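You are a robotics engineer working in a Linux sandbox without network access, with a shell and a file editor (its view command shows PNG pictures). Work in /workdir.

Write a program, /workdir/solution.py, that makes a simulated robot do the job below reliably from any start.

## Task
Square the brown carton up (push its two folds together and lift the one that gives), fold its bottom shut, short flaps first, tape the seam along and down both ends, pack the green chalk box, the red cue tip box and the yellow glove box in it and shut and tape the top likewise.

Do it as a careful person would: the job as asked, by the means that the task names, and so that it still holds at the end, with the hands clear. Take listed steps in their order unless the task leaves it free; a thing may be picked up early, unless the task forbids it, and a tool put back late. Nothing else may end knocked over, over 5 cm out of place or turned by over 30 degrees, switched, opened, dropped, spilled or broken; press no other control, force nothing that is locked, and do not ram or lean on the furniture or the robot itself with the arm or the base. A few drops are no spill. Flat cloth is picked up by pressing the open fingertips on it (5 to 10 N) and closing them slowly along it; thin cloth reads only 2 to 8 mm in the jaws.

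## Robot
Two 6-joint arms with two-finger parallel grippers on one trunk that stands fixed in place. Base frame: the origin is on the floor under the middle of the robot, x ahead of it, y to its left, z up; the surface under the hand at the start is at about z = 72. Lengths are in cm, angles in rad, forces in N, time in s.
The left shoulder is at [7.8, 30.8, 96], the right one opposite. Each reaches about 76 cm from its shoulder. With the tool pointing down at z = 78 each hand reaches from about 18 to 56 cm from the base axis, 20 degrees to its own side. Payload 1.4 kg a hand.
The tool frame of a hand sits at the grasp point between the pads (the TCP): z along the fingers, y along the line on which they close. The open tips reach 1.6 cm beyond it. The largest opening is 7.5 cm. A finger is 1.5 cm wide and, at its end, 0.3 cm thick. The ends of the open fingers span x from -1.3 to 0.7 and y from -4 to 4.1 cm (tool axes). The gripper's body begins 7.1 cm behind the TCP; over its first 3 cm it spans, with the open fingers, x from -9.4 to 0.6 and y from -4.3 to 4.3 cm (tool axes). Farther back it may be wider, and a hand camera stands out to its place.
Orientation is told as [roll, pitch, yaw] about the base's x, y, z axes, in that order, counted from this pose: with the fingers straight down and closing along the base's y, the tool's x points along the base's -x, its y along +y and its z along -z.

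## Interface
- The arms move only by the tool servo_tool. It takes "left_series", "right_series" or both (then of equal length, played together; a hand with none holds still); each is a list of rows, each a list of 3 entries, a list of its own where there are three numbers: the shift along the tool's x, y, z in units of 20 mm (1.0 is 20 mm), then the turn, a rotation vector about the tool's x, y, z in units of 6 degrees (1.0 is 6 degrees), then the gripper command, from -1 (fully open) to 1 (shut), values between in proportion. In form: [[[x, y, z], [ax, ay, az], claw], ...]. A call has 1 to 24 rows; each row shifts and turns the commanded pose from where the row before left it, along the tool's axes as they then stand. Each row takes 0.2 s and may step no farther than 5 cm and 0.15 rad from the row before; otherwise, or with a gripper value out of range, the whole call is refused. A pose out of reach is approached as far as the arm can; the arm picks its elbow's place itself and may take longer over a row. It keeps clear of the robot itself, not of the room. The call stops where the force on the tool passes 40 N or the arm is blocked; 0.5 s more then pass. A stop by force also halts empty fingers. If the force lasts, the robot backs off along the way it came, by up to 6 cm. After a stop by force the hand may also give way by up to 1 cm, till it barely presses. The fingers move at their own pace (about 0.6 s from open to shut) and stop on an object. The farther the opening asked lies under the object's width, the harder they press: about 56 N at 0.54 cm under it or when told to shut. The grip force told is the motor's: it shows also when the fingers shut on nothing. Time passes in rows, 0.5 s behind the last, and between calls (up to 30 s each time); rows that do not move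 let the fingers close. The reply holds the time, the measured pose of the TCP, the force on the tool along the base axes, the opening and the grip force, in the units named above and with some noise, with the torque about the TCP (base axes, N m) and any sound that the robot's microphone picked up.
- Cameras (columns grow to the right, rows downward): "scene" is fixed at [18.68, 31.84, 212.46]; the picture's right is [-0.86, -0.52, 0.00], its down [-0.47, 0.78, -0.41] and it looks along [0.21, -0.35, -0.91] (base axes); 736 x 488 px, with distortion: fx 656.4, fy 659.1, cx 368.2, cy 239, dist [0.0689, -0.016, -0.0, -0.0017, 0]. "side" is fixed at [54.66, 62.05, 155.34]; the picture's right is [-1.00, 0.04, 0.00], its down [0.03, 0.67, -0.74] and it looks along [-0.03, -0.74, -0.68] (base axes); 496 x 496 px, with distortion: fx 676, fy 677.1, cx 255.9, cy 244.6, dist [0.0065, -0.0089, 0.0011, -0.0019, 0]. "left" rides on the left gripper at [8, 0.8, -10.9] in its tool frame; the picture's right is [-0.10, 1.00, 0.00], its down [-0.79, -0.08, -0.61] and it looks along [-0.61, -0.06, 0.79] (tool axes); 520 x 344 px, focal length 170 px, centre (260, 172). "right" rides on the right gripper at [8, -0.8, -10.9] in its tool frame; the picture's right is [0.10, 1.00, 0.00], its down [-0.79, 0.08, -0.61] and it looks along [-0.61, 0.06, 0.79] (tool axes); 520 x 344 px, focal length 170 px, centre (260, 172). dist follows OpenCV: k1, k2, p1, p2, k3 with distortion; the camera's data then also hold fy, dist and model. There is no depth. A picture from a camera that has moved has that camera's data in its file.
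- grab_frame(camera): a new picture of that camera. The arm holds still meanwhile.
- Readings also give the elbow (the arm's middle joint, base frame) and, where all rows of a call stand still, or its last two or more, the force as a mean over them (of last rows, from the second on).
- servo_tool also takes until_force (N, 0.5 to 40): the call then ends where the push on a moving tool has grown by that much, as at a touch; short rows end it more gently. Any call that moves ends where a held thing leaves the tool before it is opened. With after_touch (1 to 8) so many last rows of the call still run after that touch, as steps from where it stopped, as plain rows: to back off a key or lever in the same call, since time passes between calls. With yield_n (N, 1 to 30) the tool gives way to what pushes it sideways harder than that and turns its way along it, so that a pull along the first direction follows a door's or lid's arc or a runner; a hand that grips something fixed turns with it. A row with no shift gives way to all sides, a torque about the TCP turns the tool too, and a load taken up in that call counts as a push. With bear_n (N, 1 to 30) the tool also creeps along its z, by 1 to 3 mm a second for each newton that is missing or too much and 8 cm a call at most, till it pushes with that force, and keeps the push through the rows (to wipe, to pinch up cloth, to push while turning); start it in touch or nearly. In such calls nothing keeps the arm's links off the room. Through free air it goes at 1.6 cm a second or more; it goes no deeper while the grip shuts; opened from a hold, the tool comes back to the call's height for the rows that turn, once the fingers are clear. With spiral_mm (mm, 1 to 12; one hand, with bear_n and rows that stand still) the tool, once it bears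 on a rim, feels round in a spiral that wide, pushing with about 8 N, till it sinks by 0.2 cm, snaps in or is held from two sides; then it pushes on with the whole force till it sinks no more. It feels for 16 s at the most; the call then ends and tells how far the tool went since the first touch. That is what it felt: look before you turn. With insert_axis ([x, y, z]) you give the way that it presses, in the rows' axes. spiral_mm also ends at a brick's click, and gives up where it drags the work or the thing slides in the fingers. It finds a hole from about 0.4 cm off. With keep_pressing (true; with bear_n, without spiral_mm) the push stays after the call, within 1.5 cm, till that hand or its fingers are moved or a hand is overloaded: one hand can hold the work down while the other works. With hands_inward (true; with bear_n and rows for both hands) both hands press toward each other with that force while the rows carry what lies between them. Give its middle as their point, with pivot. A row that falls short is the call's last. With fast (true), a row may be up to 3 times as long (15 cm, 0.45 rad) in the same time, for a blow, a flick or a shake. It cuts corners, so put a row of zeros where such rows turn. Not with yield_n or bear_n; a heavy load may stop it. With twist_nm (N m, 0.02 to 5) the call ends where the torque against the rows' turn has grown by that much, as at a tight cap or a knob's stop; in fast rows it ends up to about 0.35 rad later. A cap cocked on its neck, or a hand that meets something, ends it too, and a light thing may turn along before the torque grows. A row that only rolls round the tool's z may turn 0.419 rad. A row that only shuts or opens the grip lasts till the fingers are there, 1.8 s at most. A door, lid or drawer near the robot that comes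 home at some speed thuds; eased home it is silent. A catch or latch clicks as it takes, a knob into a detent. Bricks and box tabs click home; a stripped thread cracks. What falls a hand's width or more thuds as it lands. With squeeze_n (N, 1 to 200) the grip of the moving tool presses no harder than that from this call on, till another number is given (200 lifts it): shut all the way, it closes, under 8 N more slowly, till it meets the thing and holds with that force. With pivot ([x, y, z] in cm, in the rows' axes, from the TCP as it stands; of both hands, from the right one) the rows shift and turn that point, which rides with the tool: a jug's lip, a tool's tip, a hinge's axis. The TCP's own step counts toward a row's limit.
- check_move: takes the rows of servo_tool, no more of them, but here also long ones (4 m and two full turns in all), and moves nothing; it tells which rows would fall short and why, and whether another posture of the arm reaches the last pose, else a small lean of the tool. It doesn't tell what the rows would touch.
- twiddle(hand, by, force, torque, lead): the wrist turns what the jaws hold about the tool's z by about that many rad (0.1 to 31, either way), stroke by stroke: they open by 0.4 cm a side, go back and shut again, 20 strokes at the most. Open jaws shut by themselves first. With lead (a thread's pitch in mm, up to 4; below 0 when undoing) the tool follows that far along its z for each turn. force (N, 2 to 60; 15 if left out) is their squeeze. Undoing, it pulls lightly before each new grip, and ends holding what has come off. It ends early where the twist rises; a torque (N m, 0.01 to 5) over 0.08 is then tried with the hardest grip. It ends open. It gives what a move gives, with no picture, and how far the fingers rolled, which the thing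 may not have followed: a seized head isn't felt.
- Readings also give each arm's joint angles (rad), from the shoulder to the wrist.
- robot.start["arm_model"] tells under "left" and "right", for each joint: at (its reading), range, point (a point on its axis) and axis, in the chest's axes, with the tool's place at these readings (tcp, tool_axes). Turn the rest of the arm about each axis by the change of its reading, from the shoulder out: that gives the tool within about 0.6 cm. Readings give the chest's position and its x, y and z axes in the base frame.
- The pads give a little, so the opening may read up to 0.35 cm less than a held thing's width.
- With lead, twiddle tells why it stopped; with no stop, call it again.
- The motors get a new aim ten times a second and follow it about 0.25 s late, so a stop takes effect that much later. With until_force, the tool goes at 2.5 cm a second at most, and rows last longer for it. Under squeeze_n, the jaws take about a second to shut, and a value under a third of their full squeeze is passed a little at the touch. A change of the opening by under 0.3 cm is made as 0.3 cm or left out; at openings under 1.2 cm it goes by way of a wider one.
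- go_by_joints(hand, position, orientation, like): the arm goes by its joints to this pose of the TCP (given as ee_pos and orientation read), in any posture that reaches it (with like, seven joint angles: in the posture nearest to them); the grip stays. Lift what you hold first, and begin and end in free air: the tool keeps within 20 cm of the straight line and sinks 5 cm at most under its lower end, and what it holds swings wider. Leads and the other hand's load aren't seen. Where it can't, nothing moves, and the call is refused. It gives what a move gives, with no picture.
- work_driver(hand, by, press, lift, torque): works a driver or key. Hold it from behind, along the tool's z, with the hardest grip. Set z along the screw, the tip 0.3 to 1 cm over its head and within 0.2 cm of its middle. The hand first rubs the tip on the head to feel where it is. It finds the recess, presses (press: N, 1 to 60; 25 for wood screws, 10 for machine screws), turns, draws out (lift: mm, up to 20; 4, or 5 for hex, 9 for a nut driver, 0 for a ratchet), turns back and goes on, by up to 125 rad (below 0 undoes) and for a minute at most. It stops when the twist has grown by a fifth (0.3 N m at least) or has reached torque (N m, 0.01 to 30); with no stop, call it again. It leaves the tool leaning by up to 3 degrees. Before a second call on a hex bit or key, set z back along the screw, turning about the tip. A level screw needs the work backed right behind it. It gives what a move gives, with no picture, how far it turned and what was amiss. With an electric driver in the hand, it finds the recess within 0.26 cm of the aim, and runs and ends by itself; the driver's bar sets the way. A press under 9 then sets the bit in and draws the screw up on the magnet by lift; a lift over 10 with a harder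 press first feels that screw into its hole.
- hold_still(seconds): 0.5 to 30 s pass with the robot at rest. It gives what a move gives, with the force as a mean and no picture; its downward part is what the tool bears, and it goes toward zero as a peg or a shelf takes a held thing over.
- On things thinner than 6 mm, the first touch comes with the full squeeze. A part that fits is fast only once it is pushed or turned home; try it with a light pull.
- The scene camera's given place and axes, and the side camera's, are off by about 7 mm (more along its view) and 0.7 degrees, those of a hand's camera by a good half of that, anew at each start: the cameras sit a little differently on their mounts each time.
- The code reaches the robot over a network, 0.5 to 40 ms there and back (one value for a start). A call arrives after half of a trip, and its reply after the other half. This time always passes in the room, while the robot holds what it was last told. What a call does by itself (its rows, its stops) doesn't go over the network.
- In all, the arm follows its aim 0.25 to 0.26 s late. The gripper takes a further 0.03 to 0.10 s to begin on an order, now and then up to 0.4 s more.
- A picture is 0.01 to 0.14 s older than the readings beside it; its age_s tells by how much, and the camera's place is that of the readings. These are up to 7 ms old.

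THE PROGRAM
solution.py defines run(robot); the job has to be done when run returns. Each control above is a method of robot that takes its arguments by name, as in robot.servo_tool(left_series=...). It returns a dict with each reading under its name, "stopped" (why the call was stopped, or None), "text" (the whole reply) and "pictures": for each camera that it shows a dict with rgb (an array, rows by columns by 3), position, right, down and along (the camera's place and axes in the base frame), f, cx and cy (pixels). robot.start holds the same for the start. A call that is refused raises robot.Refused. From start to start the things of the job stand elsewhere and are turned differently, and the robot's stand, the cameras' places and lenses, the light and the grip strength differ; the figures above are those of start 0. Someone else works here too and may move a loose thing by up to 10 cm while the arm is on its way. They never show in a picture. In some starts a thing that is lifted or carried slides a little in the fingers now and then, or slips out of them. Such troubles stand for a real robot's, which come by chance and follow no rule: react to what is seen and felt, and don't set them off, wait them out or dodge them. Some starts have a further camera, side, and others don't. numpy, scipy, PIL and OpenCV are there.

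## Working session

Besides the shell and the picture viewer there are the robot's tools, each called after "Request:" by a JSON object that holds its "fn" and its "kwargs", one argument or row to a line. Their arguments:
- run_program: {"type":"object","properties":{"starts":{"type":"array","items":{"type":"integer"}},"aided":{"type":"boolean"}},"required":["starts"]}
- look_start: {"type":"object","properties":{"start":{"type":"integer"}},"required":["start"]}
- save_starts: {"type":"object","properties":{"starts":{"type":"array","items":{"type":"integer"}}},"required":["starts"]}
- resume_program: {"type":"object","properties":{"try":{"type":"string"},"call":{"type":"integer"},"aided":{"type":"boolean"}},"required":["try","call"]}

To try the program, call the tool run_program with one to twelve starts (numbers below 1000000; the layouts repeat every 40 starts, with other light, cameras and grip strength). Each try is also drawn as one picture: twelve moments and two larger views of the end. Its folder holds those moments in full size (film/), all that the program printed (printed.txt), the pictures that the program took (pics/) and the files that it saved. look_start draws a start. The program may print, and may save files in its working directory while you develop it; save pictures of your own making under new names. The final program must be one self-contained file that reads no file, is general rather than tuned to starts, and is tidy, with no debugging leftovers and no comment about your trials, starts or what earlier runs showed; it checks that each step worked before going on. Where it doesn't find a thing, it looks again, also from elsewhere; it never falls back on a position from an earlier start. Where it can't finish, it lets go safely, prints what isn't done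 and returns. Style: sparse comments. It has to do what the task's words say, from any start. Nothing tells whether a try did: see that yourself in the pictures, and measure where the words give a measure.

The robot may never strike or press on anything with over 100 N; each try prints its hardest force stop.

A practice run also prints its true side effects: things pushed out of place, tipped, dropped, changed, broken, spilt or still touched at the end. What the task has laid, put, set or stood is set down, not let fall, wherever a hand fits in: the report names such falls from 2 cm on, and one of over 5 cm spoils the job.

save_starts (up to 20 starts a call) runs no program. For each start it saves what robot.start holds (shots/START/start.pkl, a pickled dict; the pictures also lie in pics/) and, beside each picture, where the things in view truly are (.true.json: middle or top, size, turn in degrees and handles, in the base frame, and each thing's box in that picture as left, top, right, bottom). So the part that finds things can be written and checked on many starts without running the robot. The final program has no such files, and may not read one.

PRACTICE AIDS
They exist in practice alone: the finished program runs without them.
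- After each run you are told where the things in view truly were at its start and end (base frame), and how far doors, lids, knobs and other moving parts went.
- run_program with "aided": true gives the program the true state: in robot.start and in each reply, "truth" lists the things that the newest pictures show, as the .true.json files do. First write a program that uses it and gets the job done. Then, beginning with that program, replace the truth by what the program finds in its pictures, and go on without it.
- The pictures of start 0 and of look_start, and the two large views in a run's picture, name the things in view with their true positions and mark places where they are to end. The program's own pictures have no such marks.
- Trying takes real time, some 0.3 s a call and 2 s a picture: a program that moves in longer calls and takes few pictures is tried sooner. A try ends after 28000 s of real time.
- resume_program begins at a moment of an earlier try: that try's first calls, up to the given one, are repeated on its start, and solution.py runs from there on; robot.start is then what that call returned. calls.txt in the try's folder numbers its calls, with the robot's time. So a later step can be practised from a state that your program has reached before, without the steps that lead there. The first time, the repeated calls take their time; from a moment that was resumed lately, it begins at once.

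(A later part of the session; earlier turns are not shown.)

Request:
{"fn": "run_program", "kwargs": {
  "starts": [228,230,231,232,233,235,254,238,239,236],
  "aided": true
}}

```text
start 228: the program ran to its end; ended at 1864 s after 980 calls; force stops 0; side effects: none; picture: runs/124_start228/film.png
truly, at the start (base frame, cm): brown carton middle [30.7, -6.8, 72.2], turned -137.0 degrees; green chalk box middle [43.7, 15.2, 73.4], turned 71.0 degrees; brown carton inside top [27.7, -3.5, 79.8], turned -137.0 degrees; red cue tip box middle [50.3, -0.6, 73.5], turned -171.0 degrees; yellow glove box middle [63.3, 4.1, 73.7], turned -8.0 degrees; brown carton left top flap middle [39.1, -10.6, 72.8], turned to 0.0 degrees (shut 90.0, open 0.0); brown carton front top flap middle [36.8, -13.3, 72.2], turned to 0.0 degrees (shut 90.0, open 0.0); brown carton left wall middle [33.3, -4.4, 72.8], turned to 2.0 degrees (shut 90.0, open 0.0); brown carton back top flap middle [25.8, -23.5, 73.1], turned to 0.0 degrees (shut 90.0, open 0.0); brown carton back wall middle [19.7, -17.0, 73.1], turned to 178.0 degrees (shut 90.0, open 0.0); brown carton left bottom flap middle [27.5, 1.8, 72.8], turned to 0.0 degrees (shut 90.0, open 0.0); brown carton front bottom flap middle [24.7, -0.3, 72.2], turned to 0.0 degrees (shut 90.0, open 0.0); carton leaflet middle [53.5, -33.5, 85.3], turned -141.0 degrees; brown carton back bottom flap middle [13.7, -10.5, 73.1], turned to 0.0 degrees (shut 90.0, open 0.0); red tape gun middle [13.8, -44.3, 74.9], turned -22.0 degrees
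truly, at the end (base frame, cm): brown carton middle [37.9, -11.8, 77.2], turned 138.0 degrees; green chalk box middle [46.6, -5.1, 74.0], turned 144.0 degrees; brown carton inside top [43.1, -6.1, 72.8], turned 138.0 degrees; red cue tip box middle [43.3, -10.4, 74.2], turned 137.0 degrees; yellow glove box middle [41.9, -6.2, 77.1], turned 51.0 degrees; brown carton right top flap middle [37.5, -0.8, 81.7], turned to 93.0 degrees (shut 90.0, open 0.0); brown carton right wall middle [34.6, 1.6, 77.2], turned to 87.6 degrees (shut 90.0, open 0.0); brown carton front top flap middle [40.5, -8.9, 82.3], turned to 90.3 degrees (shut 90.0, open 0.0); carton leaflet middle [53.5, -33.5, 85.3], turned -141.0 degrees; brown carton back top flap middle [45.2, -2.8, 82.3], turned to 90.3 degrees (shut 90.0, open 0.0); red tape gun middle [16.0, -44.4, 74.9], turned -26.0 degrees; brown carton left top flap middle [48.2, -10.9, 81.9], turned to 90.2 degrees (shut 90.0, open 0.0); brown carton back wall middle [47.8, 0.0, 77.2], turned to 92.4 degrees (shut 90.0, open 0.0); brown carton left wall middle [51.1, -13.4, 77.2], turned to 87.6 degrees (shut 90.0, open 0.0); brown carton front bottom flap middle [40.5, -8.9, 72.2], turned to 90.0 degrees (shut 90.0, open 0.0); brown carton back bottom flap middle [45.2, -2.8, 72.2], turned to 90.0 degrees (shut 90.0, open 0.0)
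truly, parts that move: brown carton left top flap turns from 90 (shut) to 0 (open) degrees: 0 at the start, -0.1 to 144.1 on the way, 90.2 at the end; brown carton front top flap turns from 90 (shut) to 0 (open) degrees: 0 at the start, -0.9 to 90.3 on the way, 90.3 at the end; brown carton left wall turns from 90 (shut) to 0 (open) degrees: 2 at the start, 2 to 135 on the way, 87.6 at the end; brown carton back top flap turns from 90 (shut) to 0 (open) degrees: 0 at the start, -0.2 to 90.3 on the way, 90.3 at the end; brown carton back wall turns from 90 (shut) to 0 (open) degrees: 178 at the start, 45 to 178 on the way, 92.4 at the end; brown carton left bottom flap turns from 90 (shut) to 0 (open) degrees: 0 at the start, -1.6 to 148.7 on the way, 89.7 at the end; brown carton front bottom flap turns from 90 (shut) to 0 (open) degrees: 0 at the start, -1.5 to 90.3 on the way, 90 at the end; brown carton back bottom flap turns from 90 (shut) to 0 (open) degrees: 0 at the start, -1 to 90.4 on the way, 90 at the end
Trouble: the gun has slid in the fingers
END t1864

start 230: the program ran to its end; ended at 1345 s after 701 calls; force stops 0; side effects: none; picture: runs/124_start230/film.png
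truly, at the start (base frame, cm): brown carton middle [39.9, -10.7, 72.2], turned -158.0 degrees; green chalk box middle [44.4, 15.4, 73.4], turned -116.0 degrees; brown carton inside top [38.3, -6.6, 79.8], turned -158.0 degrees; red cue tip box middle [55.1, 5.3, 73.5], turned -124.0 degrees; yellow glove box middle [61.7, -3.5, 73.7], turned -147.0 degrees; carton leaflet middle [51.0, -36.0, 85.3], turned -136.0 degrees; brown carton back top flap middle [29.2, -24.5, 73.1], turned to 0.0 degrees (shut 90.0, open 0.0); brown carton front top flap middle [43.2, -19.0, 72.2], turned to 0.0 degrees (shut 90.0, open 0.0); brown carton left top flap middle [46.3, -17.3, 72.8], turned to 0.0 degrees (shut 90.0, open 0.0); brown carton back wall middle [26.0, -16.2, 73.1], turned to 178.0 degrees (shut 90.0, open 0.0); brown carton left wall middle [43.2, -9.4, 72.8], turned to 2.0 degrees (shut 90.0, open 0.0); brown carton left bottom flap middle [40.1, -1.5, 72.8], turned to 0.0 degrees (shut 90.0, open 0.0); brown carton front bottom flap middle [36.7, -2.5, 72.2], turned to 0.0 degrees (shut 90.0, open 0.0); brown carton back bottom flap middle [22.7, -8.0, 73.1], turned to 0.0 degrees (shut 90.0, open 0.0); red tape gun middle [8.5, -38.0, 74.9], turned -43.0 degrees
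truly, at the end (base frame, cm): brown carton middle [38.5, -10.3, 84.6], turned -42.0 degrees; green chalk box middle [45.9, 18.4, 73.4], turned 154.0 degrees; brown carton inside top [43.6, -4.6, 89.1], turned -42.0 degrees; red cue tip box middle [26.8, -39.9, 73.5], turned -120.0 degrees; yellow glove box middle [67.3, -5.5, 73.7], turned -147.0 degrees; brown carton front bottom flap middle [40.5, -8.0, 92.0], turned to 52.4 degrees (shut 90.0, open 0.0); brown carton left bottom flap middle [38.2, 0.2, 89.1], turned to 93.8 degrees (shut 90.0, open 0.0); brown carton left wall middle [35.5, 2.8, 84.6], turned to 88.5 degrees (shut 90.0, open 0.0); brown carton right bottom flap middle [49.3, -9.6, 88.9], turned to 96.5 degrees (shut 90.0, open 0.0); brown carton back bottom flap middle [47.0, -1.3, 92.1], turned to 52.0 degrees (shut 90.0, open 0.0); carton leaflet middle [51.0, -36.0, 85.3], turned -136.0 degrees; brown carton back wall middle [49.1, 0.9, 84.6], turned to 91.5 degrees (shut 90.0, open 0.0); brown carton right wall middle [52.1, -12.2, 84.6], turned to 88.5 degrees (shut 90.0, open 0.0); brown carton left top flap middle [35.5, 2.8, 76.2], turned to -0.2 degrees (shut 90.0, open 0.0); brown carton front top flap middle [38.5, -10.3, 75.8], turned to 0.5 degrees (shut 90.0, open 0.0); brown carton back top flap middle [49.0, 0.8, 75.8], turned to 1.6 degrees (shut 90.0, open 0.0)
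truly, parts that move: brown carton back top flap turns from 90 (shut) to 0 (open) degrees: 0 at the start, 0 to 8.8 on the way, 1.6 at the end; brown carton front top flap turns from 90 (shut) to 0 (open) degrees: 0 at the start, -2.1 to 6.7 on the way, 0.5 at the end; brown carton left top flap turns from 90 (shut) to 0 (open) degrees: 0 at the start, -0.2 to 0 on the way, -0.2 at the end; brown carton back wall turns from 90 (shut) to 0 (open) degrees: 178 at the start, 45 to 178 on the way, 91.5 at the end; brown carton left wall turns from 90 (shut) to 0 (open) degrees: 2 at the start, 2 to 135 on the way, 88.5 at the end; brown carton left bottom flap turns from 90 (shut) to 0 (open) degrees: 0 at the start, -2.5 to 156.8 on the way, 93.8 at the end; brown carton front bottom flap turns from 90 (shut) to 0 (open) degrees: 0 at the start, 0 to 90.5 on the way, 52.4 at the end; brown carton back bottom flap turns from 90 (shut) to 0 (open) degrees: 0 at the start, -0.7 to 90.5 on the way, 52 at the end
Trouble: a flap does not go down
Trouble: it does not get there
Trouble: there is no room on the table
Trouble: there is no room on the table
Trouble: there is no room on the table
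Trouble: there is no room on the table
Trouble: there is no room on the table
Trouble: there is no room on the table
STOPPED taping its bottom : there is no room on the table t1340

start 231: the program ran to its end; ended at 1557 s after 784 calls; force stops 0; side effects: none; picture: runs/124_start231/film.png
truly, at the start (base frame, cm): brown carton middle [34.1, -11.4, 72.2], turned -141.0 degrees; green chalk box middle [43.1, 11.7, 73.4], turned -62.0 degrees; brown carton inside top [31.3, -7.9, 79.8], turned -141.0 degrees; red cue tip box middle [53.3, 2.3, 73.5], turned -23.0 degrees; yellow glove box middle [61.8, -6.3, 73.7], turned 73.0 degrees; brown carton left bottom flap middle [31.6, -2.5, 72.8], turned to 0.0 degrees (shut 90.0, open 0.0); brown carton front top flap middle [39.7, -18.3, 72.2], turned to 0.0 degrees (shut 90.0, open 0.0); brown carton left top flap middle [42.2, -15.8, 72.8], turned to 0.0 degrees (shut 90.0, open 0.0); brown carton front bottom flap middle [28.6, -4.4, 72.2], turned to 0.0 degrees (shut 90.0, open 0.0); brown carton back top flap middle [28.0, -27.7, 73.1], turned to 0.0 degrees (shut 90.0, open 0.0); brown carton left wall middle [36.9, -9.2, 72.8], turned to 2.0 degrees (shut 90.0, open 0.0); brown carton back wall middle [22.4, -20.7, 73.1], turned to 178.0 degrees (shut 90.0, open 0.0); brown carton back bottom flap middle [16.9, -13.8, 73.1], turned to 0.0 degrees (shut 90.0, open 0.0); carton leaflet middle [60.6, -38.9, 85.3], turned -143.0 degrees; red tape gun middle [13.4, -37.9, 74.9], turned -60.0 degrees
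truly, at the end (base frame, cm): brown carton middle [37.1, -12.4, 77.2], turned 138.0 degrees; green chalk box middle [46.1, -6.1, 74.1], turned -39.0 degrees; brown carton inside top [42.2, -6.7, 72.8], turned 138.0 degrees; red cue tip box middle [42.7, -11.7, 74.2], turned -41.0 degrees; yellow glove box middle [41.9, -6.0, 77.1], turned 51.0 degrees; brown carton right top flap middle [36.7, -1.6, 81.9], turned to 90.3 degrees (shut 90.0, open 0.0); brown carton front top flap middle [39.6, -9.6, 82.3], turned to 90.3 degrees (shut 90.0, open 0.0); brown carton right wall middle [33.8, 0.9, 77.2], turned to 88.4 degrees (shut 90.0, open 0.0); red tape gun middle [14.9, -37.9, 74.9], turned -62.0 degrees; brown carton back top flap middle [44.5, -3.6, 82.3], turned to 90.3 degrees (shut 90.0, open 0.0); brown carton left top flap middle [47.5, -11.6, 81.9], turned to 90.0 degrees (shut 90.0, open 0.0); brown carton back wall middle [47.1, -0.8, 77.2], turned to 91.6 degrees (shut 90.0, open 0.0); brown carton left wall middle [50.4, -14.1, 77.2], turned to 88.4 degrees (shut 90.0, open 0.0); carton leaflet middle [60.8, -39.0, 85.3], turned -142.0 degrees; brown carton front bottom flap middle [39.6, -9.6, 72.2], turned to 90.0 degrees (shut 90.0, open 0.0); brown carton left bottom flap middle [47.5, -11.6, 72.5], turned to 89.7 degrees (shut 90.0, open 0.0)
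truly, parts that move: brown carton left bottom flap turns from 90 (shut) to 0 (open) degrees: 0 at the start, -0.6 to 145.7 on the way, 89.7 at the end; brown carton front top flap turns from 90 (shut) to 0 (open) degrees: 0 at the start, -2 to 90.3 on the way, 90.3 at the end; brown carton left top flap turns from 90 (shut) to 0 (open) degrees: 0 at the start, 0 to 144.1 on the way, 90 at the end; brown carton front bottom flap turns from 90 (shut) to 0 (open) degrees: 0 at the start, 0 to 90.3 on the way, 90 at the end; brown carton back top flap turns from 90 (shut) to 0 (open) degrees: 0 at the start, 0 to 90.3 on the way, 90.3 at the end; brown carton left wall turns from 90 (shut) to 0 (open) degrees: 2 at the start, 2 to 135 on the way, 88.4 at the end; brown carton back wall turns from 90 (shut) to 0 (open) degrees: 178 at the start, 45 to 178 on the way, 91.6 at the end; brown carton back bottom flap turns from 90 (shut) to 0 (open) degrees: 0 at the start, 0 to 90.3 on the way, 90 at the end
Trouble: the folds do not give
END t1557

start 232: the program ran to its end; ended at 1219 s after 642 calls; force stops 0; side effects: none; picture: runs/124_start232/film.png
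truly, at the start (base frame, cm): brown carton middle [42.2, -7.9, 72.2], turned -127.0 degrees; green chalk box middle [51.8, 16.5, 73.4], turned 35.0 degrees; brown carton inside top [38.6, -5.3, 79.8], turned -127.0 degrees; red cue tip box middle [63.4, 7.8, 73.5], turned 98.0 degrees; yellow glove box middle [69.5, -6.6, 73.7], turned 60.0 degrees; brown carton back wall middle [33.2, -20.0, 73.1], turned to 178.0 degrees (shut 90.0, open 0.0); brown carton back bottom flap middle [26.1, -14.7, 73.1], turned to 0.0 degrees (shut 90.0, open 0.0); brown carton back top flap middle [40.3, -25.3, 73.1], turned to 0.0 degrees (shut 90.0, open 0.0); brown carton left bottom flap middle [37.5, 0.0, 72.8], turned to 0.0 degrees (shut 90.0, open 0.0); brown carton left wall middle [44.3, -5.1, 72.8], turned to 2.0 degrees (shut 90.0, open 0.0); brown carton front bottom flap middle [35.0, -2.6, 72.2], turned to 0.0 degrees (shut 90.0, open 0.0); brown carton front top flap middle [49.3, -13.2, 72.2], turned to 0.0 degrees (shut 90.0, open 0.0); brown carton left top flap middle [51.1, -10.2, 72.8], turned to 0.0 degrees (shut 90.0, open 0.0); red tape gun middle [18.2, -37.6, 74.9], turned -69.0 degrees; carton leaflet middle [70.4, -34.4, 85.3], turned -130.0 degrees
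truly, at the end (base frame, cm): brown carton middle [37.5, -12.7, 77.2], turned 136.0 degrees; green chalk box middle [46.5, -6.8, 74.0], turned -46.0 degrees; brown carton inside top [42.9, -7.2, 72.8], turned 136.0 degrees; red cue tip box middle [43.7, -12.1, 74.3], turned 137.0 degrees; yellow glove box middle [41.9, -6.2, 77.0], turned 50.0 degrees; brown carton right top flap middle [37.5, -1.8, 81.7], turned to 93.5 degrees (shut 90.0, open 0.0); red tape gun middle [18.7, -38.0, 74.9], turned -63.0 degrees; brown carton front top flap middle [40.2, -10.0, 82.3], turned to 90.3 degrees (shut 90.0, open 0.0); brown carton right wall middle [34.7, 0.8, 77.2], turned to 87.9 degrees (shut 90.0, open 0.0); brown carton back top flap middle [45.2, -4.1, 82.3], turned to 90.2 degrees (shut 90.0, open 0.0); brown carton left top flap middle [47.9, -12.3, 81.9], turned to 90.0 degrees (shut 90.0, open 0.0); brown carton back wall middle [47.9, -1.3, 77.2], turned to 92.1 degrees (shut 90.0, open 0.0); brown carton left wall middle [50.7, -14.8, 77.2], turned to 87.9 degrees (shut 90.0, open 0.0); brown carton front bottom flap middle [40.2, -10.0, 72.2], turned to 90.0 degrees (shut 90.0, open 0.0); brown carton left bottom flap middle [47.9, -12.3, 72.5], turned to 89.7 degrees (shut 90.0, open 0.0); brown carton back bottom flap middle [45.2, -4.1, 72.2], turned to 90.0 degrees (shut 90.0, open 0.0)
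truly, parts that move: brown carton back wall turns from 90 (shut) to 0 (open) degrees: 178 at the start, 45 to 178 on the way, 92.1 at the end; brown carton back bottom flap turns from 90 (shut) to 0 (open) degrees: 0 at the start, -1 to 90.5 on the way, 90 at the end; brown carton back top flap turns from 90 (shut) to 0 (open) degrees: 0 at the start, 0 to 90.3 on the way, 90.2 at the end; brown carton left bottom flap turns from 90 (shut) to 0 (open) degrees: 0 at the start, -2.5 to 158.5 on the way, 89.7 at the end; brown carton left wall turns from 90 (shut) to 0 (open) degrees: 2 at the start, 2 to 135 on the way, 87.9 at the end; brown carton front bottom flap turns from 90 (shut) to 0 (open) degrees: 0 at the start, 0 to 90.4 on the way, 90 at the end; brown carton front top flap turns from 90 (shut) to 0 (open) degrees: 0 at the start, -2.7 to 90.3 on the way, 90.3 at the end; brown carton left top flap turns from 90 (shut) to 0 (open) degrees: 0 at the start, 0 to 144 on the way, 90 at the end
END t1219

start 233: the program ran to its end; ended at 1468 s after 775 calls; force stops 0; side effects: none; picture: runs/124_start233/film.png
truly, at the start (base frame, cm): brown carton middle [39.3, -13.5, 72.2], turned -143.0 degrees; green chalk box middle [47.2, 11.3, 73.4], turned 172.0 degrees; brown carton inside top [36.7, -9.9, 79.8], turned -143.0 degrees; red cue tip box middle [53.0, 0.1, 73.5], turned -112.0 degrees; yellow glove box middle [72.0, -15.2, 73.7], turned 66.0 degrees; brown carton left bottom flap middle [37.1, -4.6, 72.8], turned to 0.0 degrees (shut 90.0, open 0.0); brown carton back top flap middle [32.6, -29.5, 73.1], turned to 0.0 degrees (shut 90.0, open 0.0); brown carton front bottom flap middle [34.0, -6.3, 72.2], turned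 to 0.0 degrees (shut 90.0, open 0.0); brown carton back wall middle [27.3, -22.4, 73.1], turned to 178.0 degrees (shut 90.0, open 0.0); brown carton front top flap middle [44.7, -20.6, 72.2], turned to 0.0 degrees (shut 90.0, open 0.0); brown carton left top flap middle [47.2, -18.2, 72.8], turned to 0.0 degrees (shut 90.0, open 0.0); brown carton left wall middle [42.2, -11.4, 72.8], turned to 2.0 degrees (shut 90.0, open 0.0); brown carton back bottom flap middle [22.0, -15.3, 73.1], turned to 0.0 degrees (shut 90.0, open 0.0); red tape gun middle [17.2, -38.7, 74.9], turned -43.0 degrees; carton leaflet middle [51.3, -49.7, 85.3], turned -147.0 degrees
truly, at the end (base frame, cm): brown carton middle [37.0, -11.8, 77.2], turned 136.0 degrees; green chalk box middle [46.4, -5.0, 74.0], turned 144.0 degrees; brown carton inside top [42.3, -6.3, 72.8], turned 136.0 degrees; red cue tip box middle [42.7, -9.9, 74.2], turned -43.0 degrees; yellow glove box middle [41.5, -5.7, 77.1], turned 49.0 degrees; brown carton right top flap middle [36.9, -0.9, 81.7], turned to 92.5 degrees (shut 90.0, open 0.0); brown carton front top flap middle [39.6, -9.1, 82.3], turned to 90.3 degrees (shut 90.0, open 0.0); red tape gun middle [17.1, -38.2, 74.9], turned -46.0 degrees; brown carton right wall middle [34.0, 1.7, 77.2], turned to 87.8 degrees (shut 90.0, open 0.0); brown carton left top flap middle [47.3, -11.3, 81.9], turned to 90.6 degrees (shut 90.0, open 0.0); brown carton back top flap middle [44.6, -3.1, 82.3], turned to 90.4 degrees (shut 90.0, open 0.0); carton leaflet middle [51.3, -49.7, 85.3], turned -147.0 degrees; brown carton back wall middle [47.2, -0.4, 77.2], turned to 92.2 degrees (shut 90.0, open 0.0); brown carton left wall middle [50.2, -13.8, 77.2], turned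 to 87.8 degrees (shut 90.0, open 0.0); brown carton front bottom flap middle [39.6, -9.1, 72.2], turned to 90.0 degrees (shut 90.0, open 0.0); brown carton left bottom flap middle [47.3, -11.3, 72.5], turned to 89.7 degrees (shut 90.0, open 0.0)
truly, parts that move: brown carton left bottom flap turns from 90 (shut) to 0 (open) degrees: 0 at the start, -1.9 to 155.8 on the way, 89.7 at the end; brown carton back top flap turns from 90 (shut) to 0 (open) degrees: 0 at the start, 0 to 90.4 on the way, 90.4 at the end; brown carton front bottom flap turns from 90 (shut) to 0 (open) degrees: 0 at the start, 0 to 90.4 on the way, 90 at the end; brown carton back wall turns from 90 (shut) to 0 (open) degrees: 178 at the start, 45 to 178 on the way, 92.2 at the end; brown carton front top flap turns from 90 (shut) to 0 (open) degrees: 0 at the start, -1.7 to 90.3 on the way, 90.3 at the end; brown carton left top flap turns from 90 (shut) to 0 (open) degrees: 0 at the start, 0 to 144.1 on the way, 90.6 at the end; brown carton left wall turns from 90 (shut) to 0 (open) degrees: 2 at the start, 2 to 135 on the way, 87.8 at the end; brown carton back bottom flap turns from 90 (shut) to 0 (open) degrees: 0 at the start, -0.8 to 90.5 on the way, 90 at the end
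END t1468

start 235: the program ran to its end; ended at 1588 s after 845 calls; force stops 0; side effects: none; picture: runs/124_start235/film.png
truly, at the start (base frame, cm): brown carton middle [38.5, -11.7, 72.2], turned -135.0 degrees; green chalk box middle [46.5, 18.0, 73.4], turned -167.0 degrees; brown carton inside top [35.4, -8.5, 79.8], turned -135.0 degrees; red cue tip box middle [65.9, -2.3, 73.5], turned -114.0 degrees; yellow glove box middle [52.9, 3.7, 73.7], turned -156.0 degrees; brown carton back wall middle [27.9, -22.3, 73.1], turned to 178.0 degrees (shut 90.0, open 0.0); brown carton left wall middle [41.0, -9.2, 72.8], turned to 2.0 degrees (shut 90.0, open 0.0); brown carton front top flap middle [44.8, -17.9, 72.2], turned to 0.0 degrees (shut 90.0, open 0.0); brown carton back top flap middle [34.2, -28.5, 73.1], turned to 0.0 degrees (shut 90.0, open 0.0); brown carton left top flap middle [47.0, -15.2, 72.8], turned to 0.0 degrees (shut 90.0, open 0.0); brown carton front bottom flap middle [32.3, -5.4, 72.2], turned to 0.0 degrees (shut 90.0, open 0.0); brown carton back bottom flap middle [21.7, -16.0, 73.1], turned to 0.0 degrees (shut 90.0, open 0.0); brown carton left bottom flap middle [35.0, -3.2, 72.8], turned to 0.0 degrees (shut 90.0, open 0.0); carton leaflet middle [57.2, -40.9, 85.3], turned -135.0 degrees; red tape gun middle [9.1, -35.2, 74.9], turned -45.0 degrees
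truly, at the end (base frame, cm): brown carton middle [37.3, -11.6, 77.2], turned 137.0 degrees; green chalk box middle [46.4, -4.4, 74.0], turned 140.0 degrees; brown carton inside top [42.5, -6.0, 72.8], turned 137.0 degrees; red cue tip box middle [42.9, -9.8, 74.2], turned -43.0 degrees; yellow glove box middle [42.0, -5.1, 77.1], turned 46.0 degrees; brown carton right top flap middle [37.0, -0.7, 81.9], turned to 90.0 degrees (shut 90.0, open 0.0); brown carton front top flap middle [39.9, -8.8, 82.3], turned to 90.3 degrees (shut 90.0, open 0.0); brown carton back top flap middle [44.8, -2.8, 82.3], turned to 90.3 degrees (shut 90.0, open 0.0); brown carton right wall middle [34.1, 1.8, 77.2], turned to 87.8 degrees (shut 90.0, open 0.0); brown carton left top flap middle [47.7, -10.9, 81.9], turned to 90.0 degrees (shut 90.0, open 0.0); brown carton back wall middle [47.4, 0.0, 77.2], turned to 92.2 degrees (shut 90.0, open 0.0); red tape gun middle [11.6, -38.2, 74.9], turned -48.0 degrees; carton leaflet middle [57.2, -40.9, 85.3], turned -135.0 degrees; brown carton left wall middle [50.6, -13.4, 77.2], turned to 87.8 degrees (shut 90.0, open 0.0); brown carton front bottom flap middle [39.9, -8.8, 72.2], turned to 90.0 degrees (shut 90.0, open 0.0); brown carton back bottom flap middle [44.8, -2.8, 72.2], turned to 90.0 degrees (shut 90.0, open 0.0)
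truly, parts that move: brown carton back wall turns from 90 (shut) to 0 (open) degrees: 178 at the start, 45 to 178 on the way, 92.2 at the end; brown carton left wall turns from 90 (shut) to 0 (open) degrees: 2 at the start, 2 to 135 on the way, 87.8 at the end; brown carton front top flap turns from 90 (shut) to 0 (open) degrees: 0 at the start, -1.2 to 90.3 on the way, 90.3 at the end; brown carton back top flap turns from 90 (shut) to 0 (open) degrees: 0 at the start, 0 to 90.3 on the way, 90.3 at the end; brown carton left top flap turns from 90 (shut) to 0 (open) degrees: 0 at the start, -0.1 to 144.1 on the way, 90 at the end; brown carton front bottom flap turns from 90 (shut) to 0 (open) degrees: 0 at the start, 0 to 90.4 on the way, 90 at the end; brown carton back bottom flap turns from 90 (shut) to 0 (open) degrees: 0 at the start, -1.2 to 90.5 on the way, 90 at the end; brown carton left bottom flap turns from 90 (shut) to 0 (open) degrees: 0 at the start, -2.2 to 157.4 on the way, 89.7 at the end
END t1588

start 254: the program ran to its end; ended at 3473 s after 1466 calls; force stops 0; side effects: none; picture: runs/124_start254/film.png
truly, at the start (base frame, cm): brown carton middle [37.5, -13.4, 72.2], turned -143.0 degrees; green chalk box middle [41.9, 12.6, 73.4], turned 80.0 degrees; brown carton inside top [34.8, -9.8, 79.8], turned -143.0 degrees; red cue tip box middle [59.5, -14.0, 73.5], turned -167.0 degrees; yellow glove box middle [53.7, 6.5, 73.7], turned 69.0 degrees; brown carton back wall middle [25.6, -22.4, 73.1], turned to 178.0 degrees (shut 90.0, open 0.0); brown carton back top flap middle [31.0, -29.5, 73.1], turned to 0.0 degrees (shut 90.0, open 0.0); brown carton front top flap middle [42.9, -20.4, 72.2], turned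 to 0.0 degrees (shut 90.0, open 0.0); carton leaflet middle [43.7, -42.6, 85.3], turned -143.0 degrees; brown carton back bottom flap middle [20.2, -15.4, 73.1], turned to 0.0 degrees (shut 90.0, open 0.0); brown carton left top flap middle [45.5, -18.0, 72.8], turned to 0.0 degrees (shut 90.0, open 0.0); brown carton left wall middle [40.3, -11.2, 72.8], turned to 2.0 degrees (shut 90.0, open 0.0); brown carton front bottom flap middle [32.2, -6.3, 72.2], turned to 0.0 degrees (shut 90.0, open 0.0); brown carton left bottom flap middle [35.2, -4.5, 72.8], turned to 0.0 degrees (shut 90.0, open 0.0); red tape gun middle [5.7, -36.5, 74.9], turned -60.0 degrees
truly, at the end (base frame, cm): brown carton middle [33.7, -9.3, 84.6], turned -34.0 degrees; green chalk box middle [44.6, 18.8, 73.4], turned 171.0 degrees; brown carton inside top [38.1, -3.0, 89.1], turned -34.0 degrees; red cue tip box middle [59.8, -13.9, 73.5], turned -169.0 degrees; yellow glove box middle [64.7, -3.3, 73.7], turned 69.0 degrees; brown carton left bottom flap middle [32.2, 0.9, 89.0], turned to 94.6 degrees (shut 90.0, open 0.0); brown carton left wall middle [29.1, 3.2, 84.6], turned to 87.4 degrees (shut 90.0, open 0.0); brown carton back bottom flap middle [41.3, 0.5, 92.1], turned to 51.8 degrees (shut 90.0, open 0.0); brown carton back wall middle [43.0, 3.0, 84.6], turned to 92.6 degrees (shut 90.0, open 0.0); brown carton front bottom flap middle [35.4, -6.8, 92.1], turned to 51.5 degrees (shut 90.0, open 0.0); brown carton left top flap middle [29.2, 3.1, 76.2], turned to 1.2 degrees (shut 90.0, open 0.0); brown carton back top flap middle [42.9, 2.9, 75.8], turned to 1.6 degrees (shut 90.0, open 0.0); brown carton right bottom flap middle [44.5, -7.2, 88.9], turned to 95.7 degrees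 (shut 90.0, open 0.0); carton leaflet middle [43.7, -42.6, 85.3], turned -143.0 degrees; brown carton right wall middle [47.6, -9.5, 84.6], turned to 87.4 degrees (shut 90.0, open 0.0); brown carton front top flap middle [33.8, -9.2, 75.8], turned to 1.3 degrees (shut 90.0, open 0.0)
truly, parts that move: brown carton back wall turns from 90 (shut) to 0 (open) degrees: 178 at the start, 45 to 178 on the way, 92.6 at the end; brown carton back top flap turns from 90 (shut) to 0 (open) degrees: 0 at the start, 0 to 13 on the way, 1.6 at the end; brown carton front top flap turns from 90 (shut) to 0 (open) degrees: 0 at the start, -1.6 to 9 on the way, 1.3 at the end; brown carton back bottom flap turns from 90 (shut) to 0 (open) degrees: 0 at the start, -0.9 to 90.4 on the way, 51.8 at the end; brown carton left top flap turns from 90 (shut) to 0 (open) degrees: 0 at the start, 0 to 1.4 on the way, 1.2 at the end; brown carton left wall turns from 90 (shut) to 0 (open) degrees: 2 at the start, 2 to 135 on the way, 87.4 at the end; brown carton front bottom flap turns from 90 (shut) to 0 (open) degrees: 0 at the start, -2.2 to 90 on the way, 51.5 at the end; brown carton left bottom flap turns from 90 (shut) to 0 (open) degrees: 0 at the start, -1 to 157.5 on the way, 94.6 at the end
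Trouble: it does not get there
Trouble: it does not get there
Trouble: the arms have no room for it
Trouble: the arms have no room for it
Trouble: the arms have no room for it
Trouble: the arms have no room for it
Trouble: it does not get there
Trouble: it does not get there
Trouble: it does not get there
Trouble: it does not get there
STOPPED taping its bottom : it does not get there t3468

start 238: the program ran to its end; ended at 1424 s after 737 calls; force stops 0; side effects: none; picture: runs/124_start238/film.png
truly, at the start (base frame, cm): brown carton middle [33.1, -2.6, 72.2], turned -123.0 degrees; green chalk box middle [46.8, 14.9, 73.4], turned -79.0 degrees; brown carton inside top [29.4, -0.2, 79.8], turned -123.0 degrees; red cue tip box middle [60.6, 9.8, 73.5], turned -77.0 degrees; yellow glove box middle [54.8, -7.7, 73.7], turned 135.0 degrees; brown carton back top flap middle [32.5, -20.0, 73.1], turned to 0.0 degrees (shut 90.0, open 0.0); brown carton front top flap middle [40.6, -7.4, 72.2], turned to 0.0 degrees (shut 90.0, open 0.0); brown carton back wall middle [25.0, -15.2, 73.1], turned to 178.0 degrees (shut 90.0, open 0.0); brown carton left top flap middle [42.2, -4.3, 72.8], turned to 0.0 degrees (shut 90.0, open 0.0); brown carton left bottom flap middle [27.9, 4.9, 72.8], turned to 0.0 degrees (shut 90.0, open 0.0); brown carton left wall middle [35.0, 0.3, 72.8], turned to 2.0 degrees (shut 90.0, open 0.0); brown carton front bottom flap middle [25.7, 2.2, 72.2], turned to 0.0 degrees (shut 90.0, open 0.0); brown carton back bottom flap middle [17.5, -10.4, 73.1], turned to 0.0 degrees (shut 90.0, open 0.0); red tape gun middle [19.0, -32.5, 74.9], turned -36.0 degrees; carton leaflet middle [62.1, -29.9, 85.3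], turned -131.0 degrees
truly, at the end (base frame, cm): brown carton middle [47.4, -3.5, 77.2], turned -45.0 degrees; green chalk box middle [46.7, -8.7, 74.1], turned -43.0 degrees; brown carton inside top [41.9, -8.9, 72.8], turned -45.0 degrees; red cue tip box middle [43.6, -15.1, 74.2], turned -44.0 degrees; yellow glove box middle [41.2, -9.0, 77.1], turned 47.0 degrees; brown carton back top flap middle [39.5, -12.0, 82.3], turned to 90.3 degrees (shut 90.0, open 0.0); red tape gun middle [20.6, -32.4, 74.9], turned -52.0 degrees; brown carton right top flap middle [47.2, -14.4, 81.9], turned to 90.0 degrees (shut 90.0, open 0.0); brown carton back wall middle [36.8, -14.7, 77.2], turned to 92.1 degrees (shut 90.0, open 0.0); brown carton left top flap middle [37.0, -3.8, 81.7], turned to 93.1 degrees (shut 90.0, open 0.0); brown carton left wall middle [34.2, -1.2, 77.2], turned to 87.9 degrees (shut 90.0, open 0.0); brown carton right wall middle [50.0, -17.1, 77.2], turned to 87.9 degrees (shut 90.0, open 0.0); brown carton front top flap middle [44.7, -6.2, 82.3], turned to 90.3 degrees (shut 90.0, open 0.0); carton leaflet middle [62.4, -30.1, 85.3], turned -131.0 degrees; brown carton back bottom flap middle [39.5, -12.0, 72.2], turned to 90.0 degrees (shut 90.0, open 0.0); brown carton left bottom flap middle [37.0, -3.8, 72.5], turned to 89.7 degrees (shut 90.0, open 0.0)
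truly, parts that move: brown carton back top flap turns from 90 (shut) to 0 (open) degrees: 0 at the start, -7.4 to 90.3 on the way, 90.3 at the end; brown carton front top flap turns from 90 (shut) to 0 (open) degrees: 0 at the start, 0 to 90.3 on the way, 90.3 at the end; brown carton back wall turns from 90 (shut) to 0 (open) degrees: 178 at the start, 45 to 178 on the way, 92.1 at the end; brown carton left top flap turns from 90 (shut) to 0 (open) degrees: 0 at the start, -1.3 to 155.2 on the way, 93.1 at the end; brown carton left bottom flap turns from 90 (shut) to 0 (open) degrees: 0 at the start, 0 to 152.5 on the way, 89.7 at the end; brown carton left wall turns from 90 (shut) to 0 (open) degrees: 2 at the start, 2 to 135 on the way, 87.9 at the end; brown carton front bottom flap turns from 90 (shut) to 0 (open) degrees: 0 at the start, -1 to 90.3 on the way, 90 at the end; brown carton back bottom flap turns from 90 (shut) to 0 (open) degrees: 0 at the start, -4.8 to 90.3 on the way, 90 at the end
Trouble: the folds do not give
END t1424

start 239: the program ran to its end; ended at 1591 s after 855 calls; force stops 0; side effects: none; picture: runs/124_start239/film.png
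truly, at the start (base frame, cm): brown carton middle [48.4, 1.5, 72.2], turned -151.0 degrees; green chalk box middle [54.2, 26.2, 73.4], turned -164.0 degrees; brown carton inside top [46.2, 5.4, 79.8], turned -151.0 degrees; red cue tip box middle [66.1, 19.5, 73.5], turned -140.0 degrees; yellow glove box middle [72.9, 2.3, 73.7], turned 152.0 degrees; brown carton back wall middle [35.3, -5.8, 73.1], turned to 178.0 degrees (shut 90.0, open 0.0); brown carton back bottom flap middle [30.9, 1.9, 73.1], turned to 0.0 degrees (shut 90.0, open 0.0); brown carton front bottom flap middle [44.0, 9.3, 72.2], turned to 0.0 degrees (shut 90.0, open 0.0); brown carton left bottom flap middle [47.3, 10.6, 72.8], turned to 0.0 degrees (shut 90.0, open 0.0); brown carton back top flap middle [39.6, -13.6, 73.1], turned to 0.0 degrees (shut 90.0, open 0.0); red tape gun middle [16.7, -28.4, 74.9], turned -61.0 degrees; brown carton left wall middle [51.4, 3.2, 72.8], turned to 2.0 degrees (shut 90.0, open 0.0); brown carton front top flap middle [52.7, -6.2, 72.2], turned to 0.0 degrees (shut 90.0, open 0.0); brown carton left top flap middle [55.6, -4.2, 72.8], turned to 0.0 degrees (shut 90.0, open 0.0); carton leaflet middle [58.9, -29.5, 85.3], turned -130.0 degrees
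truly, at the end (base frame, cm): brown carton middle [35.4, -10.3, 77.2], turned 137.0 degrees; green chalk box middle [44.6, -4.1, 74.1], turned 139.0 degrees; brown carton inside top [40.7, -4.8, 72.8], turned 137.0 degrees; red cue tip box middle [40.9, -9.2, 74.2], turned 139.0 degrees; yellow glove box middle [40.4, -4.4, 77.1], turned 46.0 degrees; brown carton right top flap middle [35.2, 0.6, 81.8], turned to 91.9 degrees (shut 90.0, open 0.0); brown carton back top flap middle [42.9, -1.6, 82.3], turned to 89.4 degrees (shut 90.0, open 0.0); red tape gun middle [17.5, -28.3, 74.9], turned -66.0 degrees; brown carton right wall middle [32.3, 3.1, 77.2], turned to 87.8 degrees (shut 90.0, open 0.0); brown carton front top flap middle [38.0, -7.6, 82.3], turned to 90.3 degrees (shut 90.0, open 0.0); brown carton left top flap middle [45.7, -9.7, 81.9], turned to 90.0 degrees (shut 90.0, open 0.0); brown carton back wall middle [45.5, 1.2, 77.2], turned to 92.2 degrees (shut 90.0, open 0.0); carton leaflet middle [58.9, -29.5, 85.3], turned -130.0 degrees; brown carton left wall middle [48.6, -12.2, 77.2], turned to 87.8 degrees (shut 90.0, open 0.0); brown carton back bottom flap middle [42.9, -1.6, 72.2], turned to 90.0 degrees (shut 90.0, open 0.0); brown carton front bottom flap middle [38.0, -7.6, 72.2], turned to 90.0 degrees (shut 90.0, open 0.0)
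truly, parts that move: brown carton back wall turns from 90 (shut) to 0 (open) degrees: 178 at the start, 45 to 178 on the way, 92.2 at the end; brown carton back bottom flap turns from 90 (shut) to 0 (open) degrees: 0 at the start, -1.2 to 90.5 on the way, 90 at the end; brown carton front bottom flap turns from 90 (shut) to 0 (open) degrees: 0 at the start, -1.2 to 90.5 on the way, 90 at the end; brown carton left bottom flap turns from 90 (shut) to 0 (open) degrees: 0 at the start, -2.3 to 157.8 on the way, 89.7 at the end; brown carton back top flap turns from 90 (shut) to 0 (open) degrees: 0 at the start, 0 to 90.3 on the way, 89.4 at the end; brown carton left wall turns from 90 (shut) to 0 (open) degrees: 2 at the start, 2 to 135 on the way, 87.8 at the end; brown carton front top flap turns from 90 (shut) to 0 (open) degrees: 0 at the start, -1.7 to 90.3 on the way, 90.3 at the end; brown carton left top flap turns from 90 (shut) to 0 (open) degrees: 0 at the start, -0.8 to 144 on the way, 90 at the end
Trouble: the arms have no room for it
Trouble: stopped in row 5 (left hand): the held thing left the tool; the commanded pose is now the measured one
END t1591

start 236: the program ran to its end; ended at 2014 s after 1000 calls; force stops 0; side effects: none; picture: runs/124_start236/film.png
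truly, at the start (base frame, cm): brown carton middle [39.8, -19.3, 72.2], turned -144.0 degrees; green chalk box middle [48.5, 2.5, 73.4], turned 143.0 degrees; brown carton inside top [37.2, -15.7, 79.8], turned -144.0 degrees; red cue tip box middle [59.4, -10.9, 73.5], turned 78.0 degrees; yellow glove box middle [70.9, -17.2, 73.7], turned -11.0 degrees; brown carton back wall middle [27.8, -28.2, 73.1], turned to 178.0 degrees (shut 90.0, open 0.0); brown carton back bottom flap middle [22.5, -21.0, 73.1], turned to 0.0 degrees (shut 90.0, open 0.0); brown carton left bottom flap middle [37.6, -10.3, 72.8], turned to 0.0 degrees (shut 90.0, open 0.0); brown carton back top flap middle [33.0, -35.3, 73.1], turned to 0.0 degrees (shut 90.0, open 0.0); brown carton front bottom flap middle [34.6, -12.1, 72.2], turned to 0.0 degrees (shut 90.0, open 0.0); brown carton left wall middle [42.7, -17.2, 72.8], turned to 2.0 degrees (shut 90.0, open 0.0); brown carton front top flap middle [45.1, -26.4, 72.2], turned to 0.0 degrees (shut 90.0, open 0.0); brown carton left top flap middle [47.7, -24.0, 72.8], turned to 0.0 degrees (shut 90.0, open 0.0); red tape gun middle [19.8, -50.8, 74.9], turned -60.0 degrees; carton leaflet middle [56.7, -56.7, 85.3], turned -142.0 degrees
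truly, at the end (base frame, cm): brown carton middle [37.8, -16.5, 77.2], turned 135.0 degrees; green chalk box middle [47.2, -10.6, 74.1], turned 137.0 degrees; brown carton inside top [43.2, -11.1, 72.8], turned 135.0 degrees; red cue tip box middle [43.0, -14.8, 74.1], turned -40.0 degrees; yellow glove box middle [42.7, -10.6, 77.1], turned 49.0 degrees; brown carton front top flap middle [40.5, -13.9, 82.3], turned to 90.3 degrees (shut 90.0, open 0.0); brown carton left top flap middle [48.1, -16.3, 81.9], turned to 90.4 degrees (shut 90.0, open 0.0); brown carton right top flap middle [37.9, -5.6, 81.8], turned to 91.6 degrees (shut 90.0, open 0.0); brown carton back top flap middle [45.6, -8.0, 82.3], turned to 90.3 degrees (shut 90.0, open 0.0); brown carton left wall middle [50.9, -18.9, 77.2], turned to 87.8 degrees (shut 90.0, open 0.0); brown carton right wall middle [35.2, -3.0, 77.2], turned to 87.8 degrees (shut 90.0, open 0.0); brown carton front bottom flap middle [40.5, -13.9, 72.2], turned to 90.0 degrees (shut 90.0, open 0.0); red tape gun middle [20.3, -50.5, 74.9], turned -63.0 degrees; brown carton left bottom flap middle [48.1, -16.3, 72.5], turned to 89.7 degrees (shut 90.0, open 0.0); brown carton back wall middle [48.3, -5.3, 77.2], turned to 92.2 degrees (shut 90.0, open 0.0); brown carton back bottom flap middle [45.6, -8.0, 72.2], turned to 90.0 degrees (shut 90.0, open 0.0)
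truly, parts that move: brown carton back wall turns from 90 (shut) to 0 (open) degrees: 178 at the start, 45 to 178 on the way, 92.2 at the end; brown carton back bottom flap turns from 90 (shut) to 0 (open) degrees: 0 at the start, -1.5 to 90.3 on the way, 90 at the end; brown carton left bottom flap turns from 90 (shut) to 0 (open) degrees: 0 at the start, -2.1 to 159.2 on the way, 89.7 at the end; brown carton back top flap turns from 90 (shut) to 0 (open) degrees: 0 at the start, 0 to 90.4 on the way, 90.3 at the end; brown carton front bottom flap turns from 90 (shut) to 0 (open) degrees: 0 at the start, -0.3 to 90.4 on the way, 90 at the end; brown carton left wall turns from 90 (shut) to 0 (open) degrees: 2 at the start, 2 to 135 on the way, 87.8 at the end; brown carton front top flap turns from 90 (shut) to 0 (open) degrees: 0 at the start, -0.4 to 90.3 on the way, 90.3 at the end; brown carton left top flap turns from 90 (shut) to 0 (open) degrees: 0 at the start, 0 to 144.2 on the way, 90.4 at the end
Trouble: the folds do not give
Trouble: the folds do not give
Trouble: stopped in row 5 (left hand): the arm was blocked (hand on something outside); the commanded pose is now the measured one
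Trouble: the gun has slid in the fingers
END t2014
```

```bash
cd /workdir; awk '/STEP 4/{f=1} f' runs/124_start230/trace.txt | grep -v "plan \|done " | cut -c1-190 | head -60
```

```text
 336   650 STEP 4 taping its bottom
 343   665   see tape gun None [7.5 -32.8 -22.2] err [-4.3 7.1 20.8] z2.9 tilt0 f0.91/1.0 f0.90/1.0 cpu5.6
 348   676   see tape gun off15.6 [4.5 -41.2 -1.9] err [-7.3 -1.3 41.1] z2.9 tilt0 f0.95/2.1 f0.85/2.2 cpu10.2
 349   689      ! [('right hand out of reach, approached as far as the arm can', "row 10 (row 10: the arm would meet the robot's body; short by 1.2 cm and 0.017 rad)")]
 353   690   see tape gun None [4.5 -41.2 -1.9] err [-7.3 -1.3 41.1] z2.9 tilt0 f0.65/1.1 cpu1.1
 359   697   see tape gun off1.9 [4.1 -40.8 -6.1] err [-7.7 -0.9 36.9] z2.9 tilt0 f0.92/1.3 cpu1.1
 361   706  ACT hauling
 370   722   see tape gun off10.6 [11.1 -40.3 -38.8] err [-0.9 -0.3 2.2] z2.9 tilt0 f0.67/1.5 f0.67/1.5 cpu5.2
 374   733   see tape gun None [11.1 -40.3 -38.8] err [-0.9 -0.3 2.2] z2.9 tilt0 f0.51/1.1 cpu1.1
 379   742   see tape gun off0.5 [11.3 -40.6 -40.4] err [-0.7 -0.6 0.6] z2.9 tilt0 f0.83/1.3 cpu1.1
 380   748  ACT hauling
 389   761   see tape gun off7.1 [10.4 -40.3 -27.8] err [-1.9 -0.9 7.2] z2.9 tilt0 f0.85/1.3 f0.84/1.4 cpu5.2
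 393   771   see tape gun None [10.4 -40.3 -27.8] err [-1.9 -0.9 7.2] z2.9 tilt0 f0.64/1.0 cpu1.1
 398   780   see tape gun off3.4 [11.6 -40.1 -35.5] err [-0.8 -0.7 -0.5] z2.9 tilt0 f0.83/1.5 f0.91/1.3 cpu5.6
 402   790   see tape gun None [11.6 -40.1 -35.5] err [-0.8 -0.7 -0.5] z2.9 tilt0 f0.54/1.1 cpu1.1
 407   798   see tape gun off0.3 [11.7 -39.9 -35.6] err [-0.6 -0.6 -0.6] z2.9 tilt0 f0.88/1.5 cpu1.2
 408   804  ACT hauling
 417   817   see tape gun off6.8 [10.5 -40.0 -27.8] err [-1.8 -0.5 7.2] z2.9 tilt0 f0.84/1.4 f0.84/1.4 cpu5.2
 421   827   see tape gun None [10.5 -40.0 -27.8] err [-1.8 -0.5 7.2] z2.9 tilt0 f0.64/1.0 cpu1.0
 427   836   see tape gun off2.9 [11.5 -40.0 -35.0] err [-0.8 -0.6 0.0] z2.9 tilt0 f0.84/1.5 cpu1.1
 431   842   see tape gun None [11.5 -40.0 -35.0] err [-0.8 -0.6 0.0] z2.9 tilt0 f0.56/1.2 cpu1.1
 436   851   see tape gun off0.4 [11.7 -39.8 -35.1] err [-0.6 -0.3 -0.1] z2.9 tilt0 f0.87/1.5 cpu1.0
 437   856  ACT hauling
 446   869   see tape gun off12.4 [8.2 -42.4 -12.3] err [-4.2 -3.0 22.7] z2.9 tilt0 f0.83/1.3 f0.81/1.3 cpu5.6
 450   880   see tape gun None [8.2 -42.4 -12.3] err [-4.2 -3.0 22.7] z2.9 tilt0 f0.68/1.0 cpu1.1
 455   888   see tape gun off8.7 [10.8 -40.3 -29.4] err [-1.5 -0.8 5.6] z2.9 tilt0 f0.78/1.5 f0.77/1.5 cpu5.4
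 459   897   see tape gun None [10.8 -40.3 -29.4] err [-1.5 -0.8 5.6] z2.9 tilt0 f0.48/1.2 cpu1.1
 464   904   see tape gun off2.4 [11.7 -40.0 -34.4] err [-0.7 -0.5 0.6] z2.9 tilt0 f0.81/1.5 cpu1.1
 468   910   see tape gun None [11.7 -40.0 -34.4] err [-0.7 -0.5 0.6] z2.9 tilt0 f0.53/1.2 cpu1.1
 473   918   see tape gun off0.4 [11.7 -39.9 -35.4] err [-0.6 -0.5 -0.4] z2.9 tilt0 f0.87/1.5 cpu1.2
 474   924  ACT hauling
 483   938   see tape gun off9.4 [11.6 -39.9 -28.1] err [-1.0 -0.7 2.9] z2.9 tilt0 f0.83/1.3 f0.83/1.3 cpu5.3
 487   948   see tape gun None [11.6 -39.9 -28.1] err [-1.0 -0.7 2.9] z2.9 tilt0 f0.27/0.9 cpu1.2
 492   956   see tape gun off1.2 [11.9 -39.5 -30.5] err [-0.8 -0.3 0.5] z2.9 tilt0 f0.85/1.5 cpu1.1
 493   961  ACT hauling
 502   976   see tape gun off9.3 [11.8 -39.7 -26.4] err [-1.0 -0.5 2.6] z2.9 tilt0 f0.86/1.4 f0.85/1.4 cpu5.3
 506   986   see tape gun None [11.8 -39.7 -26.4] err [-1.0 -0.5 2.6] z2.9 tilt0 f0.64/1.1 cpu1.2
 511   993   see tape gun off1.1 [12.1 -39.5 -28.7] err [-0.7 -0.3 0.3] z2.9 tilt0 f0.85/1.5 cpu1.2
 512   999  ACT hauling
 521  1014   see tape gun off9.2 [11.7 -39.8 -25.5] err [-1.1 -0.5 3.5] z2.9 tilt0 f0.86/1.4 f0.87/1.4 cpu5.4
 521  1014  TROUBLE it does not get there @ until:2281 < until:2795 < move_gun:2537 < act:2566
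 531  1035   see carton off0.3 [43.3 -4.9 137.5 -0.5 92.0 92.0 55.5 50.8] err [-0.5 -0.2 -0.5 0.9 -1.8 -4.5 3.5 -1.6] z12.6 tilt90 f0.93/3.0 cpu0.5
 537  1046   see tape gun off1.6 [12.3 -39.6 -28.8] err [-0.5 -0.3 0.2] z2.9 tilt0 f0.82/1.5 cpu1.2
 541  1053   see tape gun off0.1 [12.3 -39.5 -29.0] err [-0.4 -0.2 0.0] z2.9 tilt0 f0.26/0.9 cpu1.2
 541  1053  ACT hauling
 551  1067   see tape gun off9.6 [11.9 -39.5 -25.1] err [-1.0 -0.3 1.9] z2.9 tilt0 f0.85/1.4 f0.85/1.4 cpu5.1
 555  1077   see tape gun None [11.9 -39.5 -25.1] err [-1.0 -0.3 1.9] z2.9 tilt0 f0.58/1.1 cpu1.0
 560  1084   see tape gun off0.8 [12.3 -39.5 -26.8] err [-0.6 -0.3 0.2] z2.9 tilt0 f0.88/1.5 cpu1.1
 561  1090  ACT hauling
 570  1104   see tape gun off9.6 [11.8 -39.6 -22.3] err [-1.2 -0.5 3.7] z2.9 tilt0 f0.89/1.3 f0.88/1.3 cpu5.2
 574  1114   see tape gun None [11.8 -39.6 -22.3] err [-1.2 -0.5 3.7] z2.9 tilt0 f0.61/1.1 cpu1.2
 579  1122   see tape gun off1.4 [12.2 -39.3 -25.2] err [-0.7 -0.2 0.8] z2.9 tilt0 f0.87/1.4 cpu1.1
 580  1128  ACT hauling
 589  1142   see tape gun off8.9 [12.1 -39.8 -22.5] err [-1.0 -0.6 2.5] z2.9 tilt0 f0.87/1.3 f0.87/1.3 cpu5.3
 593  1152   see tape gun None [12.1 -39.8 -22.5] err [-1.0 -0.6 2.5] z2.9 tilt0 f0.80/0.8 cpu1.1
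 598  1158   see tape gun off1.4 [12.4 -39.4 -25.2] err [-0.6 -0.2 -0.2] z2.9 tilt0 f0.87/1.4 cpu1.1
 599  1164  ACT hauling
 608  1177   see tape gun off2.7 [15.2 -46.2 -38.2] err [-0.5 -0.1 -0.2] z2.9 tilt0 f0.75/1.6 cpu1.0
 608  1177  TROUBLE there is no room on the table @ cheapest:2181 < gun_place:2437 < goal:2562 < until:2272 < until:2795 < move_gun:2537 < act:2566
 618  1194   see carton off0.1 [43.3 -4.9 137.8 -0.7 92.0 92.1 55.2 50.7] err [-0.5 -0.2 -0.2 0.7 -1.8 -4.4 3.2 -1.7] z12.6 tilt90 f0.92/3.0 cpu0.5
```

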